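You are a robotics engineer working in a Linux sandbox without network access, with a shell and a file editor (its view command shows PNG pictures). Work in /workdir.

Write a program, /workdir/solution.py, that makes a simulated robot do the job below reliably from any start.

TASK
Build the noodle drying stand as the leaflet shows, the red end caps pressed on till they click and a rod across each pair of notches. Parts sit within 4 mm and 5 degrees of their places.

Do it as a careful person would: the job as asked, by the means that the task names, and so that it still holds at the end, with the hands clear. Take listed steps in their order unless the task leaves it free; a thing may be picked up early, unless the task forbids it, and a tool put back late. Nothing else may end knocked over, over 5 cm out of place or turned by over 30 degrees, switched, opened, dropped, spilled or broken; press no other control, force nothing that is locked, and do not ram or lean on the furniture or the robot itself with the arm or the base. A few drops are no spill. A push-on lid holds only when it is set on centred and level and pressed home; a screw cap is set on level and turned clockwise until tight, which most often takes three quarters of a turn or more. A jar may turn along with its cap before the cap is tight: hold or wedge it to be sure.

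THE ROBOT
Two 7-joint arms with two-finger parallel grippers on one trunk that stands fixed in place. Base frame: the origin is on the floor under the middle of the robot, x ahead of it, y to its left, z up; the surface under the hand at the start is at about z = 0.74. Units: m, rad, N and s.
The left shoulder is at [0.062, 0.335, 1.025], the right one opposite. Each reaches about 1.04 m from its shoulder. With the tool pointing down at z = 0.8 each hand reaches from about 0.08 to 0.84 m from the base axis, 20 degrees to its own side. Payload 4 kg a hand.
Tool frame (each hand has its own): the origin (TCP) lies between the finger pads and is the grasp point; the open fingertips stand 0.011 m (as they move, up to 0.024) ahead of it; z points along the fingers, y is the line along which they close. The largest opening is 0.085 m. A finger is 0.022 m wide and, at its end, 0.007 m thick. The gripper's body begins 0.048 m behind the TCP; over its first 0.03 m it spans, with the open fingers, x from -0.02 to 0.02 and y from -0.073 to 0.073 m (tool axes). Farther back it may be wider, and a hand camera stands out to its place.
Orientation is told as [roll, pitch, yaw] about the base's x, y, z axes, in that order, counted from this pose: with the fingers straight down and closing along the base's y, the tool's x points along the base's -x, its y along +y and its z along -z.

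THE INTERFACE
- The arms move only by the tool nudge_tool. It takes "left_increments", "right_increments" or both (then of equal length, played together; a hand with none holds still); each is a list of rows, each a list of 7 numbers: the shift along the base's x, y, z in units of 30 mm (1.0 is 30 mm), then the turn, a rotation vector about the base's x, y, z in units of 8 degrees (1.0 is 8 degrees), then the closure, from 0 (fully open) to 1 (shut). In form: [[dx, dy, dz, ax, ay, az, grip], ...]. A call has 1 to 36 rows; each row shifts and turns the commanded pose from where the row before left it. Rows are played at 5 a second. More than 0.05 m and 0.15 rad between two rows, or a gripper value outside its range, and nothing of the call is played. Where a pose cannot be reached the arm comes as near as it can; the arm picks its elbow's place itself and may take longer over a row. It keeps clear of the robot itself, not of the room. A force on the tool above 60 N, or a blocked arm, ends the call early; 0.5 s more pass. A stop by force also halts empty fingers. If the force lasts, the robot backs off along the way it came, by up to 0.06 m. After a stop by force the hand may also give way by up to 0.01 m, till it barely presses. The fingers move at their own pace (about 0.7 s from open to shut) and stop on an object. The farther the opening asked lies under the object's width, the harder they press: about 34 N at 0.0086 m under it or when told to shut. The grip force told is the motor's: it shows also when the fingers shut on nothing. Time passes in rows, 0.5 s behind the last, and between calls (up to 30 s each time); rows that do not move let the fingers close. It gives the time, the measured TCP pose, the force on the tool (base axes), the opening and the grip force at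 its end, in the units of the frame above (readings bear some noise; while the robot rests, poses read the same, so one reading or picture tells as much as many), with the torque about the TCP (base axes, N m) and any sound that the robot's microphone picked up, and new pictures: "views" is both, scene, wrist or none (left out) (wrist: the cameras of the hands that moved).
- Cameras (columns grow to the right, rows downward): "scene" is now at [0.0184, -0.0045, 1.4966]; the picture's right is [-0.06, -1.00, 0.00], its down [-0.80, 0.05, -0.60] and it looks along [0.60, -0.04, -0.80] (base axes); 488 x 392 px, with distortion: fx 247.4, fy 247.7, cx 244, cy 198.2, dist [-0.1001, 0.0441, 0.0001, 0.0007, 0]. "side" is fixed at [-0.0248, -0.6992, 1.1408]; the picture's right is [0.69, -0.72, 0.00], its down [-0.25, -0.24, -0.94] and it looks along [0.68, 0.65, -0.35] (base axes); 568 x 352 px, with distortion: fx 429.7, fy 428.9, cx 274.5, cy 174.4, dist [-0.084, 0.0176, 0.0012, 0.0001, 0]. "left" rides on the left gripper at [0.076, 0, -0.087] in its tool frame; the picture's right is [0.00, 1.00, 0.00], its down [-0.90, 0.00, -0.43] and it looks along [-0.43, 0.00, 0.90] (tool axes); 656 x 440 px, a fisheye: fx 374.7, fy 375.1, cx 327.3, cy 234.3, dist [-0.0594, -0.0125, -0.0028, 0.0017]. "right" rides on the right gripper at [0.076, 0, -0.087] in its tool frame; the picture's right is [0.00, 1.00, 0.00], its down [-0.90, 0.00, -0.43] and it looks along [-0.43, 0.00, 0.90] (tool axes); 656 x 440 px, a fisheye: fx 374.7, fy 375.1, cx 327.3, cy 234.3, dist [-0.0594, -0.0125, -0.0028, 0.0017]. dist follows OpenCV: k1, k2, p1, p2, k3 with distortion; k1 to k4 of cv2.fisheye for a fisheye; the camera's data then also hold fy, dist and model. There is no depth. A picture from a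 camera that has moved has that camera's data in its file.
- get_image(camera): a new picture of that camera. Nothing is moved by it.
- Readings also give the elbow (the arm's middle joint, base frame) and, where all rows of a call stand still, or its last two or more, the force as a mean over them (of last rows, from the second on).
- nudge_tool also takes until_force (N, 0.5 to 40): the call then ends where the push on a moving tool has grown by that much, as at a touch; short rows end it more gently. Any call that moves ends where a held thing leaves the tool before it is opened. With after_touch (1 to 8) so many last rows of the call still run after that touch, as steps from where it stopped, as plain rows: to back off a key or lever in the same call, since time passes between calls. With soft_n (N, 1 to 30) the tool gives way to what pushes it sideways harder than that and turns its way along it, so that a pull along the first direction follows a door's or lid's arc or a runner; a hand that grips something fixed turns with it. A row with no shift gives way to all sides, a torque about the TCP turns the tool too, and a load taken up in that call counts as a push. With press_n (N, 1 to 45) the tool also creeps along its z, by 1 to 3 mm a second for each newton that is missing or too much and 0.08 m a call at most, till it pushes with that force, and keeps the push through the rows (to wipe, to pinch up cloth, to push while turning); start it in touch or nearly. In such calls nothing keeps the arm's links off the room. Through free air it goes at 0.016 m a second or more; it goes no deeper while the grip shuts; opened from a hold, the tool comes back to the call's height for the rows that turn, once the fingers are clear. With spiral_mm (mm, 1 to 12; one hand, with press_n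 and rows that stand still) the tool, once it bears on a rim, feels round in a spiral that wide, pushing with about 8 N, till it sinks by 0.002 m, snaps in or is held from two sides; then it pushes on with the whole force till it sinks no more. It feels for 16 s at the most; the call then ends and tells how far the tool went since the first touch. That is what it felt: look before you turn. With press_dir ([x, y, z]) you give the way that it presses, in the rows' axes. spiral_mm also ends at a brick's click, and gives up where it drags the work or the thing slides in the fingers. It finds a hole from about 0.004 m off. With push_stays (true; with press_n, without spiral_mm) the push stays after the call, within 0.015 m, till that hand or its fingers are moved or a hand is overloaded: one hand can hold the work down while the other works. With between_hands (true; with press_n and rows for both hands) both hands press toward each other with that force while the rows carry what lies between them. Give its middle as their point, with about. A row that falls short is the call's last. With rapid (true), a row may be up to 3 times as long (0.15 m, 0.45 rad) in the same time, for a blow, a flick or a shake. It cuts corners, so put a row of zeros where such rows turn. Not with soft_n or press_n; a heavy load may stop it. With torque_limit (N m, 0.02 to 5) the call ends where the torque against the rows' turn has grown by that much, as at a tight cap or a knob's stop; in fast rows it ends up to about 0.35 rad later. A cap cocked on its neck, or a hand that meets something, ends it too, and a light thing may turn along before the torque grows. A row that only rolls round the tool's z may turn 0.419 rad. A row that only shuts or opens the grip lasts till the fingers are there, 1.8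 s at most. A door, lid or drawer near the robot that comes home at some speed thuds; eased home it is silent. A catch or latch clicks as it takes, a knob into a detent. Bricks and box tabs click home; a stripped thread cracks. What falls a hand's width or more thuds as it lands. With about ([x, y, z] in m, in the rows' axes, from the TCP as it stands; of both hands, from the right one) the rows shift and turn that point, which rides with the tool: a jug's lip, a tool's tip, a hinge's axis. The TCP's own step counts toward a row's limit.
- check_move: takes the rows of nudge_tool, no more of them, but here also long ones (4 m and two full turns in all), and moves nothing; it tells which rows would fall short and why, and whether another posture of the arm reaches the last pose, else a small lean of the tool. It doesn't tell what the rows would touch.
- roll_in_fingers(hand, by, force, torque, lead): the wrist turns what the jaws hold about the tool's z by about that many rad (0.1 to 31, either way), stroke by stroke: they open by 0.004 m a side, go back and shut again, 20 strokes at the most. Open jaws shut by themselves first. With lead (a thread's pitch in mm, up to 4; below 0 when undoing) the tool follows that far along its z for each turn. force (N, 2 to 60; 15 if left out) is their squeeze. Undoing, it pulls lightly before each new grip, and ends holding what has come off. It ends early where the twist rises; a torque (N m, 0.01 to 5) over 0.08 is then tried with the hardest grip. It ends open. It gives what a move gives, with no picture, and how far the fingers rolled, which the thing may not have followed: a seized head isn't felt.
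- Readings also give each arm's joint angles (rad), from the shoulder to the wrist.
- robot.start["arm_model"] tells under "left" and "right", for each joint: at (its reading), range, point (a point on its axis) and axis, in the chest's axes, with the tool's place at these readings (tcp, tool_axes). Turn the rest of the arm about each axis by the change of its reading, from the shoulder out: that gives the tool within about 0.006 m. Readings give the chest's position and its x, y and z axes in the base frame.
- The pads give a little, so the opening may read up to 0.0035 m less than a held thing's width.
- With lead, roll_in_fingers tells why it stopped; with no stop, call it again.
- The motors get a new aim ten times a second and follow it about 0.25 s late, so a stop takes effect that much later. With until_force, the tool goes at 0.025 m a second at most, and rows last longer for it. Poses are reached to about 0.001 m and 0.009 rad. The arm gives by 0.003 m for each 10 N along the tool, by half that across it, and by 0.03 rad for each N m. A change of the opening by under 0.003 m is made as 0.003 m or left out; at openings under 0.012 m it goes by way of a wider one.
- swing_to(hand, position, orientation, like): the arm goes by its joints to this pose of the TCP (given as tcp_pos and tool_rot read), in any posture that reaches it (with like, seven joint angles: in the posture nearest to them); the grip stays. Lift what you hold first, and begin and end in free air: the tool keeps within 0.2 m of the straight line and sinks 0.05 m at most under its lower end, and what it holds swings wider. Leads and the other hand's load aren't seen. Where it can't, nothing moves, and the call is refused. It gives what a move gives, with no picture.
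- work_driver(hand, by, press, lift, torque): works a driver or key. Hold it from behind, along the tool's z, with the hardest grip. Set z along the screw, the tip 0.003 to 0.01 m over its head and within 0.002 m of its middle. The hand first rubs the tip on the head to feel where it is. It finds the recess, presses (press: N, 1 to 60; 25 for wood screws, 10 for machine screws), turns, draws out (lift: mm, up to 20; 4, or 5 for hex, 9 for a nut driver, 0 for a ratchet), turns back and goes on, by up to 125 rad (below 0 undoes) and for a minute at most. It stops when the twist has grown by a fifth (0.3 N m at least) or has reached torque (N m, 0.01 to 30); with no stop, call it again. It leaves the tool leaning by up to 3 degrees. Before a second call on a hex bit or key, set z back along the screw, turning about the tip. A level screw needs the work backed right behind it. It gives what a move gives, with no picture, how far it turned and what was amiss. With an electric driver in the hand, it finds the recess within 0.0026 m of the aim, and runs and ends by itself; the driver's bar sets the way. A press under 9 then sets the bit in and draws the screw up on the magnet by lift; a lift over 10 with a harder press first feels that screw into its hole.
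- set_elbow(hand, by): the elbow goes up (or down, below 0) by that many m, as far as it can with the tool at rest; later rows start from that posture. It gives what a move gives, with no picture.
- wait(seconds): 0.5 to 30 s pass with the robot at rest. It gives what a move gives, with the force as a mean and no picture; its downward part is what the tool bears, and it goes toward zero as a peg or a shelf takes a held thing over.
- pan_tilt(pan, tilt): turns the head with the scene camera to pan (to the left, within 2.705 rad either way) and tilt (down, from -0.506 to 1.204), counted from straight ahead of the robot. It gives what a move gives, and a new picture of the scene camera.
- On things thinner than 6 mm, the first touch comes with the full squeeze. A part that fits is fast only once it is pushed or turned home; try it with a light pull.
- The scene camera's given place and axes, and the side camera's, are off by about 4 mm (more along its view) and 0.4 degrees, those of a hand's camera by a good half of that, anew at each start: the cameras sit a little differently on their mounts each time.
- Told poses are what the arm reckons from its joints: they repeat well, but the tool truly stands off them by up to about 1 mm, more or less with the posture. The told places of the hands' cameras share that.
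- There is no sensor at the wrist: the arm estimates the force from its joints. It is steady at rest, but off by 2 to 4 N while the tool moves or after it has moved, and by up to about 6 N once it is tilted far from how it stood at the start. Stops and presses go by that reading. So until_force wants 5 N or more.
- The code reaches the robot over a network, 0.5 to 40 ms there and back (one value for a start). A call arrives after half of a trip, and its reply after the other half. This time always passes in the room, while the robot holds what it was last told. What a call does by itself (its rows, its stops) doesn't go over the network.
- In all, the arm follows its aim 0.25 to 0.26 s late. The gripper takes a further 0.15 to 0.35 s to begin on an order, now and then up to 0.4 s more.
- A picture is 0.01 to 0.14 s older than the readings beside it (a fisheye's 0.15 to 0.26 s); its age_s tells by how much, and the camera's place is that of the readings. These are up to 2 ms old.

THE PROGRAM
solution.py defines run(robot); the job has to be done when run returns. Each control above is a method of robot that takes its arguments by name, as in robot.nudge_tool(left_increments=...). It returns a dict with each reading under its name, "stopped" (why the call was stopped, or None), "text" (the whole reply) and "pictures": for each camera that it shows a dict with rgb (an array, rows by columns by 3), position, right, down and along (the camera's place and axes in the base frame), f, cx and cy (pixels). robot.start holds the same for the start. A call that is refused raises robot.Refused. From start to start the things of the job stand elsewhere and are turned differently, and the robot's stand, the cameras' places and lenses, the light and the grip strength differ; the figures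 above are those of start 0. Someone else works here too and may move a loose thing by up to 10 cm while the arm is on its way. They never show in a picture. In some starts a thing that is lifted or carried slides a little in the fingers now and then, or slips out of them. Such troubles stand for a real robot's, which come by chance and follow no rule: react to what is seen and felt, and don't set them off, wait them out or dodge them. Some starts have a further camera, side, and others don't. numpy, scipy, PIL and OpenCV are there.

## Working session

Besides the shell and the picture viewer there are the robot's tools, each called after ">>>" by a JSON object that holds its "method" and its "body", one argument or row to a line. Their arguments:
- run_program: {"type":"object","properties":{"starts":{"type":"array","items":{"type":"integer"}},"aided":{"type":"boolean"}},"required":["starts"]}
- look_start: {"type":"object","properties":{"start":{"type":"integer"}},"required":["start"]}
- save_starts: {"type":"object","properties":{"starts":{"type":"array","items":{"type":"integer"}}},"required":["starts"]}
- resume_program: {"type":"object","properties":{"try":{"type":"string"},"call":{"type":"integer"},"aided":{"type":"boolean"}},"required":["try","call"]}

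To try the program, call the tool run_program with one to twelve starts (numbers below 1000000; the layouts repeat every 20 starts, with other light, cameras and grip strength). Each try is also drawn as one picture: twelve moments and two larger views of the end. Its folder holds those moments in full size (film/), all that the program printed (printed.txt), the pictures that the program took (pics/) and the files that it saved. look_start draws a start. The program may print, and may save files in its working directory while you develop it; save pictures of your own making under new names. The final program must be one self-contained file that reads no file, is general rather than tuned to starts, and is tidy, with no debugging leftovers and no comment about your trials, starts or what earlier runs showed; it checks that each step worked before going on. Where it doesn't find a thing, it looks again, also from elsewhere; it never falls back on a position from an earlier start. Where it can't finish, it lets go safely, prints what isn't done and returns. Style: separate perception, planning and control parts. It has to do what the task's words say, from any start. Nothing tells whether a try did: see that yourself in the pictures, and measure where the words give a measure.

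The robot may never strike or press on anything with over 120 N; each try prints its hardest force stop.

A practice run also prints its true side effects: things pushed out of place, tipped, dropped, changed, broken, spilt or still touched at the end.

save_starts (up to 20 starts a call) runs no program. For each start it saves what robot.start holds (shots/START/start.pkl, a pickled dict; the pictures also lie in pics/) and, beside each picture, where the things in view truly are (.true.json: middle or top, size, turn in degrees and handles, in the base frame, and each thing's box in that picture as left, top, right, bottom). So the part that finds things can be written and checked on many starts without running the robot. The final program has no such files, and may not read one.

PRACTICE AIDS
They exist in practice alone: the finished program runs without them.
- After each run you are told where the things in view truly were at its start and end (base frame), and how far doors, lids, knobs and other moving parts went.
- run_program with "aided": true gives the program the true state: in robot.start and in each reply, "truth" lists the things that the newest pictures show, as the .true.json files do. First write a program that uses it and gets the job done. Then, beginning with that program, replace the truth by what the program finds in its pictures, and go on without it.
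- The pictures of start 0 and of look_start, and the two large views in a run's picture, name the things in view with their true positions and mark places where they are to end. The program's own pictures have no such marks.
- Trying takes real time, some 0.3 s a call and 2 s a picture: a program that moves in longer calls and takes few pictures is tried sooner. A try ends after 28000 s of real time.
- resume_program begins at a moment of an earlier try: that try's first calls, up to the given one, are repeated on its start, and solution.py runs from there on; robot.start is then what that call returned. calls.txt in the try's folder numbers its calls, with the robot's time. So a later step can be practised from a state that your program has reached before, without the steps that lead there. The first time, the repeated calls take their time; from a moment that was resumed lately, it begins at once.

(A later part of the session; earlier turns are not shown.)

```bash
cd /workdir; ls; cat camlib.py; cat exp6.py
```

```text
camlib.py
exp1.py
exp2.py
exp3.py
exp4.py
exp5.py
exp6.py
lib0.py
m1.py
m2.py
m3.py
m4.py
mk.sh
pics
runs
shots
show.py
solution.py
start0
tmp
tools_util.py
up.py
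import numpy as np, cv2, json
class Cam:
    def __init__(s,d):
        s.p=np.array(d['position'],float)
        R=np.array([d['right'],d['down'],d['along']],float)
        u,_,vt=np.linalg.svd(R); s.R=u@vt
        s.fx=d['f']; s.fy=d.get('fy',d['f']); s.cx=d['cx']; s.cy=d['cy']
        s.k=np.array(d.get('dist',[0]*5),float); s.fish=d.get('model')=='fisheye'
        s.rgb=d.get('rgb')
    def project(s,P):
        q=(np.asarray(P,float)-s.p)@s.R.T
        x,y,z=q[...,0],q[...,1],q[...,2]; k=s.k
        if s.fish:
            r=np.hypot(x,y)+1e-12; t=np.arctan2(r,z); t2=t*t
            d=t*(1+t2*(k[0]+t2*(k[1]+t2*(k[2]+t2*k[3]))))/r
            u,v=x*d,y*d
        else:
            z=np.maximum(z,1e-6); x=x/z;y=y/z;r2=x*x+y*y
            d=1+r2*(k[0]+r2*(k[1]+r2*k[4]))
            u=x*d+2*k[2]*x*y+k[3]*(r2+2*x*x); v=y*d+k[2]*(r2+2*y*y)+2*k[3]*x*y
        return np.stack([s.fx*u+s.cx,s.fy*v+s.cy],-1)
    def rays(s,uv):
        uv=np.asarray(uv,float); u=(uv[...,0]-s.cx)/s.fx; v=(uv[...,1]-s.cy)/s.fy; k=s.k
        if s.fish:
            r=np.hypot(u,v)+1e-12; t=r.copy()
            for _ in range(20):
                t2=t*t; t=r/(1+t2*(k[0]+t2*(k[1]+t2*(k[2]+t2*k[3]))))
            d=np.stack([u/r*np.sin(t),v/r*np.sin(t),np.cos(t)],-1)
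        else:
            x,y=u.copy(),v.copy()
            for _ in range(20):
                r2=x*x+y*y; d=1+r2*(k[0]+r2*(k[1]+r2*k[4]))
                x,y=(u-2*k[2]*x*y-k[3]*(r2+2*x*x))/d,(v-k[2]*(r2+2*y*y)-2*k[3]*x*y)/d
            d=np.stack([x,y,np.ones_like(x)],-1); d/=np.linalg.norm(d,axis=-1,keepdims=True)
        return d@s.R
    def on_z(s,uv,z):
        d=s.rays(uv); return s.p+d*((z-s.p[2])/d[...,2])[...,None]
    def plane(s,o,ex,ey,nx,ny):
        i,j=np.meshgrid(np.arange(nx),np.arange(ny))
        P=np.array(o)+i[...,None]*np.array(ex)+j[...,None]*np.array(ey)
        uv=s.project(P).astype(np.float32)
        return cv2.remap(s.rgb,uv[...,0],uv[...,1],cv2.INTER_CUBIC)
def loadcam(f):
    d=json.load(open(f.replace('.png','.json'))); d['rgb']=cv2.imread(f)[...,::-1].copy(); return Cam(d)
import numpy as np, cv2, pickle, copy
from scipy.spatial.transform import Rotation as Rot
from scipy.optimize import least_squares
from scipy import ndimage as ndi
R0=np.diag([-1.,1.,-1.])
def rpy2R(r): return Rot.from_euler('xyz',r).as_matrix()@R0
class W:
    things=[]; log=[]; held=None
def note(o,tag):
    T=o.get('truth')
    if T is None: return
    new=[(t['name'],tuple(t['centre']),t['yaw'],t['tilt']) for t in T]
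    old=W.things
    ch=[n for n in new if not any(m[0]==n[0] and np.abs(np.subtract(m[1],n[1])).max()<0.0025 and abs(m[3]-n[3])<3 for m in old)]
    gone=[m for m in old if not any(m[0]==n[0] and np.abs(np.subtract(m[1],n[1])).max()<0.0025 and abs(m[3]-n[3])<3 for n in new)]
    keep=[m for m in gone if not any(n[0]==m[0] for n in ch)]
    W.things=new+keep
    s=''
    for n in ch:
        s+=f'\n        {n}'
        if W.held is not None and W.held[1]==n[0]:
            p,R=W.held[0].pose(); s+=' rel '+str(np.round((np.array(n[1])-p)@R*1e3,1))
    print(tag+s)
def things(name): return [t for t in W.things if t[0]==name]
class Arm:
    def __init__(s,robot,h):
        s.r=robot; s.h=h; s.last=robot.start; s.g=0.; s.e=np.zeros(3); s.sync()
    def pose(s): return np.array(s.last[s.h+'_tcp_pos']),rpy2R(s.last[s.h+'_tool_rot'])
    def sync(s):
        s.cp,s.cR=s.pose(); e=np.array(s.last[s.h+'_tool_rot'])
        if np.abs((e-s.e+np.pi)%(2*np.pi)-np.pi).max()>0.03: s.e=s.e+(e-s.e+np.pi)%(2*np.pi)-np.pi
    def rows(s,p,e,step=0.04):
        p=np.array(p,float); e=np.array(e,float); p0=s.cp.copy(); e0=s.e.copy()
        n=int(max(1,np.ceil(np.linalg.norm(p-p0)/step),np.ceil(np.linalg.norm(e-e0)/0.11))); out=[]
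        for i in range(1,n+1):
            q=p0+(p-p0)*i/n; R=rpy2R(e0+(e-e0)*i/n)
            out.append([float(v) for v in [*(q-s.cp)/0.03,*Rot.from_matrix(R@s.cR.T).as_rotvec()/np.radians(8),s.g]]); s.cp=q; s.cR=R
        s.e=e; return out
    def play(s,rows,tag='',**kw):
        while rows:
            s.last=o=s.r.nudge_tool(**{s.h+'_increments':rows[:36]},**kw); rows=rows[36:]
            if o['stopped']: break
        h=s.h; p,R=s.pose()
        extra=[l for l in o['text'].split('\n') if not l.startswith(('left_','right_','chest','head','time_s','truth','pictures','right joints allow','left joints allow','stopped in'))]
        note(o,f"{o['time_s']:6.1f} {h} {tag} {o[h+'_tcp_pos']} err {np.round((p-s.cp)*1e3,1)} F {o[h+'_force']} w {o[h+'_grip_width']} {(o['stopped'] or '')[:90]} {extra or ''}")
        if o['stopped'] or 'press_n' in kw or np.linalg.norm(p-s.cp)>0.0015: s.sync()
        return o
    def still(s,n=1): return [[0,0,0,0,0,0,s.g]]*n
    def move(s,p,e=None,step=0.04,tag='move'):
        if e is None: e=s.e
        p=np.array(p,float)
        for i in range(2):
            s.play(s.rows(p+[0,0,0.003],e,step)+s.still()+s.rows(p,e)+s.still(),tag)
            if np.linalg.norm(s.pose()[0]-p)<0.0015: break
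    def down(s,d,f=8): return s.play(s.rows(s.cp-[0,0,d],s.e,0.004),'down',until_force=f)
    def grip(s,w):
        s.g=float(np.clip(1-w/0.085,0,1)); return s.play(s.still(2),'grip')
    def up(s,z): s.move([s.cp[0],s.cp[1],z],tag='up')
    def pic(s,tag,c=None):
        o=s.r.get_image(camera=c or s.h); d=o['pictures'][c or s.h]
        W.log.append(dict(tag=tag,cam=c or s.h,pic=d,truth=o.get('truth'),pose=s.pose(),w=s.last[s.h+'_grip_width']))
        note(o,'   pic '+tag); return Cam(d)
class Cam:
    def __init__(s,d):
        s.p=np.array(d['position'],float)
        R=np.array([d['right'],d['down'],d['along']],float)
        u,_,vt=np.linalg.svd(R); s.R=u@vt
        s.fx=d['f']; s.fy=d.get('fy',d['f']); s.cx=d['cx']; s.cy=d['cy']
        s.k=np.array(d.get('dist',[0]*5),float); s.fish=d.get('model')=='fisheye'
        s.rgb=d.get('rgb')
    def project(s,P):
        q=(np.asarray(P,float)-s.p)@s.R.T
        x,y,z=q[...,0],q[...,1],q[...,2]; k=s.k
        if s.fish:
            r=np.hypot(x,y)+1e-12; t=np.arctan2(r,z); t2=t*t
            d=t*(1+t2*(k[0]+t2*(k[1]+t2*(k[2]+t2*k[3]))))/r
            u,v=x*d,y*d
        else:
            z=np.maximum(z,1e-6); x=x/z;y=y/z;r2=x*x+y*y
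            d=1+r2*(k[0]+r2*(k[1]+r2*k[4]))
            u=x*d+2*k[2]*x*y+k[3]*(r2+2*x*x); v=y*d+k[2]*(r2+2*y*y)+2*k[3]*x*y
        return np.stack([s.fx*u+s.cx,s.fy*v+s.cy],-1)
    def rays(s,uv):
        uv=np.asarray(uv,float); u=(uv[...,0]-s.cx)/s.fx; v=(uv[...,1]-s.cy)/s.fy; k=s.k
        if s.fish:
            r=np.hypot(u,v)+1e-12; t=r.copy()
            for _ in range(20):
                t2=t*t; t=r/(1+t2*(k[0]+t2*(k[1]+t2*(k[2]+t2*k[3]))))
            d=np.stack([u/r*np.sin(t),v/r*np.sin(t),np.cos(t)],-1)
        else:
            x,y=u.copy(),v.copy()
            for _ in range(20):
                r2=x*x+y*y; d=1+r2*(k[0]+r2*(k[1]+r2*k[4]))
                x,y=(u-2*k[2]*x*y-k[3]*(r2+2*x*x))/d,(v-k[2]*(r2+2*y*y)-2*k[3]*x*y)/d
            d=np.stack([x,y,np.ones_like(x)],-1); d/=np.linalg.norm(d,axis=-1,keepdims=True)
        return d@s.R
    def on_z(s,uv,z):
        d=s.rays(uv); return s.p+d*((z-s.p[2])/d[...,2])[...,None]
    def plane(s,o,ex,ey,nx,ny):
        i,j=np.meshgrid(np.arange(nx),np.arange(ny))
        P=np.array(o)+i[...,None]*np.array(ex)+j[...,None]*np.array(ey)
        uv=s.project(P).astype(np.float32)
        return cv2.remap(s.rgb,uv[...,0],uv[...,1],cv2.INTER_CUBIC)
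def sample(c,P,img):
    uv=c.project(P).astype(np.float32)
    return ndi.map_coordinates(img,[uv[...,1],uv[...,0]],order=1,mode='nearest')
def hole(c,p,r):
    g=c.rgb.astype(np.float32)[...,0]
    res=0.0003;n=80
    i,j=np.meshgrid(np.arange(-n,n+1),np.arange(-n,n+1),indexing='ij')
    uv=c.project(p)
    if not(16<uv[0]<640 and 16<uv[1]<424): return None
    im=sample(c,p+np.stack([i*res,j*res,0*i],-1),g)
    k=int(r*1.5/res); a,b=np.mgrid[-k:k+1,-k:k+1]; T=(np.hypot(a,b)*res>r).astype(np.float32)
    m=cv2.matchTemplate(im.astype(np.float32),T,cv2.TM_CCOEFF_NORMED); q=np.unravel_index(m.argmax(),m.shape)
    if m.max()<0.85: return None
    p=p+np.array([q[0]+k-n,q[1]+k-n,0])*res
    for it in range(2):
        th=np.linspace(0,2*np.pi,48,endpoint=False); e=np.stack([np.cos(th),np.sin(th),0*th],-1)
        rr=r+np.arange(-0.003,0.00301,0.0001)
        pr=sample(c,p+e[:,None]*rr[None,:,None],g)
        lo=pr[:,:8].mean(1,keepdims=True); hi=pr[:,-8:].mean(1,keepdims=True)
        fr=np.clip((pr-lo)/np.maximum(hi-lo,1),0,1); re=rr[-1]+0.00005-fr.sum(1)*0.0001
        A=np.c_[e[:,:2],np.ones(48)]; x=np.linalg.lstsq(A,re,rcond=None)[0]
        p=p+[x[0],x[1],0]
    return p if np.std(A@x-re)<0.0003 else None
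def bp(b,u,v,z=None): return np.array([b[0]+u*np.cos(b[3])-v*np.sin(b[3]),b[1]+u*np.sin(b[3])+v*np.cos(b[3]),b[2] if z is None else z])
UV=((0.06,0.122),(-0.06,0.122),(0.06,-0.122),(-0.06,-0.122))
def corr(c,x):
    c=copy.copy(c); c.p=c.p+x[:3]@c.R; c.R=Rot.from_rotvec(x[3:6]).as_matrix().T@c.R; return c
def wrap(d): return np.radians((d+90+90)%180-90)
def tbase():
    t=things('wooden base')[0]; return np.array([t[1][0],t[1][1],0.77,wrap(t[2])])
def calib(a):
    b0=tbase(); obs=[]; cams=[]
    for d,e in (((0,0,0.93),(0,0,0)),((0,0,0.95),(0.45,0,0)),((0,0,0.95),(-0.3,0,0)),((-0.05,0,0.95),(0,-0.4,0)),((0,0,1.06),(0,0,0)),((0,0.0,0.98),(0,0,-1.57)),((0,0,0.98),(0,0,-3.14))):
        a.move([b0[0]+d[0],b0[1]+d[1],d[2]],e); c=a.pic('calib'); cams.append(c)
        for k,uv in enumerate(UV):
            h=hole(c,bp(b0,*uv),0.0082)
            if h is not None: obs.append((len(cams)-1,k,c.project(h)))
    def res(x):
        cs=[corr(c,x) for c in cams]
        return np.concatenate([cs[i].project(bp(x[6:],*UV[k]))-uv for i,k,uv in obs]+[x[:3]/0.003*0.2,x[3:6]/0.004*0.2])
    r=least_squares(res,np.r_[np.zeros(6),b0],x_scale=1e-3)
    print('CALIB',a.h,len(obs),np.round(r.x*1e3,2).tolist(),r.fun.std(),b0)
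    a.x=r.x[:6]; a.move([b0[0],b0[1],1.06],(0,0,0)); return r.x[6:]
def pick(a,name,sel,pose,w,lookz):
    for i in range(3):
        t=sel(); p,e=pose(t)
        a.grip(w); a.move([p[0],p[1],1.0],e); a.pic('high '+name)
        a.move([p[0],p[1],lookz],e); a.pic('look '+name)
        t2=sel()
        if np.abs(np.subtract(t2[1],t[1])).max()>0.002: print('MOVED',t,t2); a.up(1.0); continue
        a.move(p+[0,0,0.03],e); a.down(0.03)
        t2=sel()
        if np.abs(np.subtract(t2[1],t[1])).max()>0.002: print('MOVED LATE',t,t2); a.up(1.0); continue
        a.grip(0); W.held=(a,name); a.pic('grasp '+name); return t
def inhand(a,name):
    p,R=a.pose(); return min(things(name),key=lambda t:np.linalg.norm(np.array(t[1])-p))
def job(robot):
    L=Arm(robot,'left');a=Arm(robot,'right'); note(robot.start,'start')
    L.move([0.40,0.45,1.10]); b=calib(a)
    P=sorted(things('post'),key=lambda t:-t[1][0]); m=np.mean([t[1] for t in P],0)
    a.move([m[0],m[1]+0.15,0.97],(0,0,-1.57)); a.pic('holder'); a.move([m[0],m[1]+0.12,1.0],(-0.3,0,0)); a.pic('holder')
    for t0,uv in zip(P,UV):
        pick(a,'post',lambda:min(things('post'),key=lambda t:np.linalg.norm(np.subtract(t[1],t0[1]))),lambda t:(np.array([t[1][0],t[1][1],0.885]),(0,0,0)),0.04,0.96)
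        a.up(0.94); a.move([a.cp[0],a.cp[1]+0.07,0.94]); a.pic('held post')
        if np.abs(tbase()-b)[:2].max()>0.002: print('BASE MOVED',b,tbase()); b=tbase()
        h=bp(b,*uv,0.94); a.move([h[0],a.cp[1],0.94]); a.move(h-[0,0.025,0]); a.pic('held post')
        if a.last['right_grip_width']<0.005: print('LOST post'); a.pic('lost','scene'); W.held=None; a.up(1.0); a.pic('lost'); continue
        a.move(h); a.down(0.07); a.pic('set post'); a.grip(0.04); W.held=None; a.up(0.99); a.pic('done post')
    for u in (0.06,-0.06):
        def sel():
            T=[t for t in things('notched rail') if t[1][2]<0.8]; return min(T,key=lambda t:t[1][0])
        def pose(t): return np.array([t[1][0],t[1][1],0.768]),(0,0,wrap(t[2])-np.pi/2)
        t=sel(); a.move([t[1][0],t[1][1],1.0],(0,0,0)); a.move([t[1][0]+0.01,t[1][1],0.96],(0,0,0)); a.pic('survey rail'); a.up(1.0)
        pick(a,'notched rail',sel,pose,0.034,0.90)
        a.up(0.80); a.pic('held rail'); a.up(0.975); b2=tbase()
        if np.abs(b2-b)[:2].max()>0.002: print('BASE MOVED',b,b2); b=b2
        a.move(bp(b,u,0,0.975),(0,0,b[3]-np.pi/2)); a.move(bp(b,u,0,0.96)); a.pic('held rail')
        if a.last['right_grip_width']<0.005: print('LOST rail'); a.pic('lost','scene'); W.held=None; a.up(1.0); a.pic('lost'); continue
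        a.down(0.05); a.grip(0.036); W.held=None; a.up(1.0); a.move(bp(b,0,0,1.04),(0,0,0)); a.pic('done rail')
    for uv in UV:
        def sel():
            T=[t for t in things('red end cap') if t[1][2]<0.8]; return min(T,key=lambda t:t[1][0]) if T else None
        a.move(bp(b,-0.03,-0.25,1.04),(0,0,0)); a.pic('survey cap')
        if sel() is None: break
        def pose(t): 
            near=t[1][1]>b[1]-0.25 and t[1][0]>b[0]-0.13
            return np.array([t[1][0],t[1][1]-(0.005 if near else 0),0.767]),((0,-0.3,-1.57-3.14) if near else (0,0,0))
        def pose(t):
            near=t[1][1]>b[1]-0.27 and t[1][0]>b[0]-0.15
            return np.array([t[1][0],t[1][1]-(0.005 if near else 0),0.768]),((0,-0.33,1.57-2*np.pi) if near else (0,0,0))
        t=pick(a,'red end cap',sel,pose,0.036,0.84)
        a.up(0.80); a.pic('held cap'); a.up(0.99)
        if a.last['right_grip_width']<0.005: print('LOST cap'); a.pic('lost','scene'); W.held=None; a.pic('lost'); continue
        d=pose(t)[0]-t[1]; d[2]=0
        a.move(bp(b,*uv,0.99)+d); a.move(bp(b,*uv,0.965)+d); a.pic('held cap')
        if a.last['right_grip_width']<0.005: print('LOST cap'); a.pic('lost','scene'); W.held=None; a.pic('lost'); continue
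        a.down(0.025,7); a.grip(0.036); W.held=None; a.up(0.99); a.move(bp(b,*uv,0.99),(0,0,0)); a.pic('set cap'); a.grip(0)
        a.move(bp(b,*uv,0.972)); a.down(0.015,6)
        for f in (12,20,30,40,45):
            o=a.play(a.still(6),f'press {f}',press_n=f)
            if 'snap' in o['text'] or 'click' in o['text']: print('SNAP',f); break
        a.up(1.02); a.pic('done cap')
    a.move([0.42,-0.45,1.10],(0,0,0)); a=L
    for v in (-0.09,-0.054,-0.018,0.018,0.054,0.09):
        a.move(bp(b,-0.03,0.30,1.02),(0,0,0)); a.pic('survey rod')
        def sel():
            T=[t for t in things('noodle rod') if t[1][2]<0.8]; return max(T,key=lambda t:t[1][1])
        def pose(t): return np.array([t[1][0],t[1][1],max(0.7655,t[1][2]+0.014)]),(0,0,wrap(t[2]))
        t=pick(a,'noodle rod',sel,pose,0.028,0.86)
        a.up(0.81); a.pic('held rod'); a.up(0.98)
        a.move(bp(b,0,v+0.006,0.98),(-0.4,0,b[3])); a.move(bp(b,0,v+0.006,0.95)); a.pic('held rod')
        if a.last['left_grip_width']<0.005: print('LOST rod'); a.pic('lost','scene'); W.held=None; a.up(1.0); a.pic('lost'); continue
        a.down(0.035,6); a.grip(0.024); W.held=None; a.up(1.02); a.pic('done rod')
    a.pic('end','scene')
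def run(robot):
    try: job(robot)
    finally: pickle.dump(W.log,open('log.pkl','wb'))
```

```bash
cd /workdir; cat tools_util.py up.py show.py; ls runs; ls runs/009_start3 runs/009_start5; cat shots/0/pics/*scene*.true.json | head -80
```

```text
import pickle, json, glob, numpy as np, cv2
def load(s): return pickle.load(open(f'/workdir/shots/{s}/start.pkl','rb'))
def truth(s):
    T={}
    for f in glob.glob(f'/workdir/shots/{s}/pics/*.true.json'):
        for t in json.load(open(f))['things']:
            T[(t['name'],tuple(t['centre']))]=t
    return [T[k] for k in sorted(T)]
import sys,cv2,numpy as np
# usage: up.py out scale rot files...
out=sys.argv[1]; sc=float(sys.argv[2]); cols=int(sys.argv[3])
ims=[]
for f in sys.argv[4:]:
    im=cv2.imread(f)
    if 'left' in f or 'right' in f: im=im[::-1,::-1]
    im=cv2.resize(im,None,fx=sc,fy=sc,interpolation=cv2.INTER_CUBIC)
    cv2.putText(im,f.split('/')[-1],(5,18),0,0.6,(0,255,255),1)
    ims.append(im)
H=max(i.shape[0] for i in ims); W=max(i.shape[1] for i in ims)
ims=[np.pad(i,((0,H-i.shape[0]),(0,W-i.shape[1]),(0,0))) for i in ims]
while len(ims)%cols: ims.append(np.zeros_like(ims[0]))
cv2.imwrite(out,np.vstack([np.hstack(ims[i:i+cols]) for i in range(0,len(ims),cols)]))
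import sys,pickle,cv2,numpy as np
L=pickle.load(open(sys.argv[1]+'/log.pkl','rb'))
if len(sys.argv)==2:
    print(' | '.join(f"{i} {l['tag']}" for i,l in enumerate(L))); sys.exit()
ims=[]
for i in map(int,sys.argv[2:]):
    im=L[i]['pic']['rgb'][...,::-1]
    if L[i]['cam'] in('left','right'): im=im[::-1,::-1]
    im=cv2.resize(im,(656,440)); cv2.putText(im,f"{i} {L[i]['tag']}",(5,18),0,0.6,(0,255,255),1); ims.append(im)
while len(ims)%3: ims.append(0*ims[0])
cv2.imwrite('tmp/a.png',np.vstack([np.hstack(ims[i:i+3]) for i in range(0,len(ims),3)]))
002_start5
003_start0
004_start0
005_start0
006_start0
007_start0
008_start0
009_start3
009_start5
runs/009_start3:
calls.txt
film
film.png
log.pkl
pics
printed.txt
solution.py

runs/009_start5:
calls.txt
film
film.png
log.pkl
pics
printed.txt
solution.py
{"time_s": 0.0, "things": [{"name": "wooden base", "centre": [0.576, -0.102, 0.755], "size": [0.284, 0.16, 0.03], "yaw": -93.0, "tilt": 0, "foot_top_z": [0.74, 0.77], "box": [221, 178, 301, 217]}, {"name": "post", "centre": [0.658, -0.387, 0.831], "size": [0.016, 0.016, 0.183], "yaw": -90.0, "tilt": 0, "foot_top_z": [0.74, 0.923], "box": [327, 152, 339, 178]}, {"name": "post", "centre": [0.603, -0.387, 0.831], "size": [0.016, 0.016, 0.183], "yaw": -90.0, "tilt": 0, "foot_top_z": [0.74, 0.923], "box": [330, 156, 347, 189]}, {"name": "post", "centre": [0.548, -0.387, 0.831], "size": [0.016, 0.016, 0.183], "yaw": -90.0, "tilt": 0, "foot_top_z": [0.74, 0.923], "box": [334, 168, 352, 200]}, {"name": "post", "centre": [0.493, -0.387, 0.831], "size": [0.016, 0.016, 0.183], "yaw": -90.0, "tilt": 0, "foot_top_z": [0.74, 0.923], "box": [338, 181, 358, 213]}, {"name": "notched rail", "centre": [0.455, -0.122, 0.75], "size": [0.276, 0.022, 0.02], "yaw": -87.0, "tilt": 0, "foot_top_z": [0.74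, 0.76], "box": [229, 218, 309, 234]}, {"name": "notched rail", "centre": [0.403, -0.025, 0.75], "size": [0.276, 0.022, 0.02], "yaw": -90.0, "tilt": 0, "foot_top_z": [0.74, 0.76], "box": [200, 233, 283, 246]}, {"name": "noodle rod", "centre": [0.555, 0.085, 0.758], "size": [0.012, 0.012, 0.19], "yaw": -90.0, "tilt": 90, "foot_top_z": [0.749, 0.766], "box": [207, 183, 212, 227]}, {"name": "noodle rod", "centre": [0.529, 0.119, 0.758], "size": [0.012, 0.012, 0.19], "yaw": -91.0, "tilt": 90, "foot_top_z": [0.751, 0.765], "box": [196, 188, 204, 233]}, {"name": "noodle rod", "centre": [0.533, 0.156, 0.758], "size": [0.012, 0.012, 0.19], "yaw": -90.0, "tilt": 90, "foot_top_z": [0.751, 0.765], "box": [186, 188, 193, 233]}, {"name": "noodle rod", "centre": [0.533, 0.19, 0.758], "size": [0.012, 0.012, 0.19], "yaw": -90.0, "tilt": 90, "foot_top_z": [0.751, 0.765], "box": [176, 188, 184, 233]}, {"name": "noodle rod", "centre": [0.533, 0.228, 0.758], "size": [0.012, 0.012, 0.19], "yaw": -90.0, "tilt": 90, "foot_top_z": [0.751, 0.765], "box": [165, 189, 174, 234]}, {"name": "noodle rod", "centre": [0.562, 0.31, 0.746], "size": [0.012, 0.012, 0.19], "yaw": -95.0, "tilt": 90, "foot_top_z": [0.739, 0.753], "box": [142, 185, 157, 229]}, {"name": "red end cap", "centre": [0.784, -0.343, 0.751], "size": [0.022, 0.022, 0.022], "yaw": -34.0, "tilt": 0, "foot_top_z": [0.74, 0.762], "box": [308, 154, 313, 161]}, {"name": "red end cap", "centre": [0.543, -0.286, 0.751], "size": [0.022, 0.022, 0.022], "yaw": 85.0, "tilt": 0, "foot_top_z": [0.74, 0.762], "box": [307, 199, 313, 207]}, {"name": "red end cap", "centre": [0.409, -0.278, 0.751], "size": [0.022, 0.022, 0.022], "yaw": -101.0, "tilt": 0, "foot_top_z": [0.74, 0.762], "box": [312, 231, 320, 239]}]}
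```

View /workdir/start0/pics/000_scene.png

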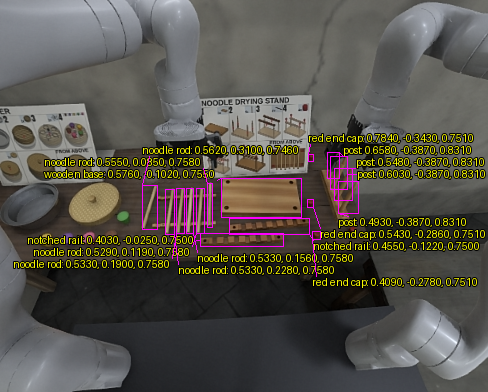

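```bash
cd /workdir; python show.py runs/009_start3; python show.py runs/009_start3 76 77 78 79 80 81
```

```text
0 calib | 1 calib | 2 calib | 3 calib | 4 calib | 5 calib | 6 calib | 7 holder | 8 holder | 9 high post | 10 look post | 11 grasp post | 12 held post | 13 held post | 14 set post | 15 done post | 16 high post | 17 look post | 18 grasp post | 19 held post | 20 held post | 21 set post | 22 done post | 23 high post | 24 look post | 25 grasp post | 26 held post | 27 held post | 28 set post | 29 done post | 30 high post | 31 look post | 32 grasp post | 33 held post | 34 held post | 35 set post | 36 done post | 37 survey rail | 38 high notched rail | 39 look notched rail | 40 grasp notched rail | 41 held rail | 42 held rail | 43 done rail | 44 survey rail | 45 high notched rail | 46 look notched rail | 47 grasp notched rail | 48 held rail | 49 held rail | 50 done rail | 51 survey cap | 52 high red end cap | 53 look red end cap | 54 grasp red end cap | 55 held cap | 56 held cap | 57 set cap | 58 done cap | 59 survey cap | 60 high red end cap | 61 look red end cap | 62 grasp red end cap | 63 held cap | 64 held cap | 65 set cap | 66 done cap | 67 survey cap | 68 high red end cap | 69 look red end cap | 70 grasp red end cap | 71 held cap | 72 held cap | 73 set cap | 74 done cap | 75 survey cap | 76 survey rod | 77 high noodle rod | 78 look noodle rod | 79 grasp noodle rod | 80 held rod | 81 held rod | 82 lost | 83 lost | 84 survey rod | 85 high noodle rod | 86 look noodle rod | 87 grasp noodle rod | 88 held rod | 89 held rod | 90 lost | 91 lost | 92 survey rod | 93 high noodle rod | 94 look noodle rod | 95 grasp noodle rod | 96 held rod | 97 held rod | 98 lost | 99 lost | 100 survey rod | 101 high noodle rod | 102 look noodle rod | 103 grasp noodle rod | 104 held rod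 | 105 held rod | 106 lost | 107 lost | 108 survey rod | 109 high noodle rod | 110 look noodle rod | 111 grasp noodle rod | 112 held rod | 113 held rod | 114 lost | 115 lost | 116 survey rod | 117 high noodle rod | 118 look noodle rod | 119 grasp noodle rod | 120 held rod | 121 held rod | 122 lost | 123 lost | 124 end
```

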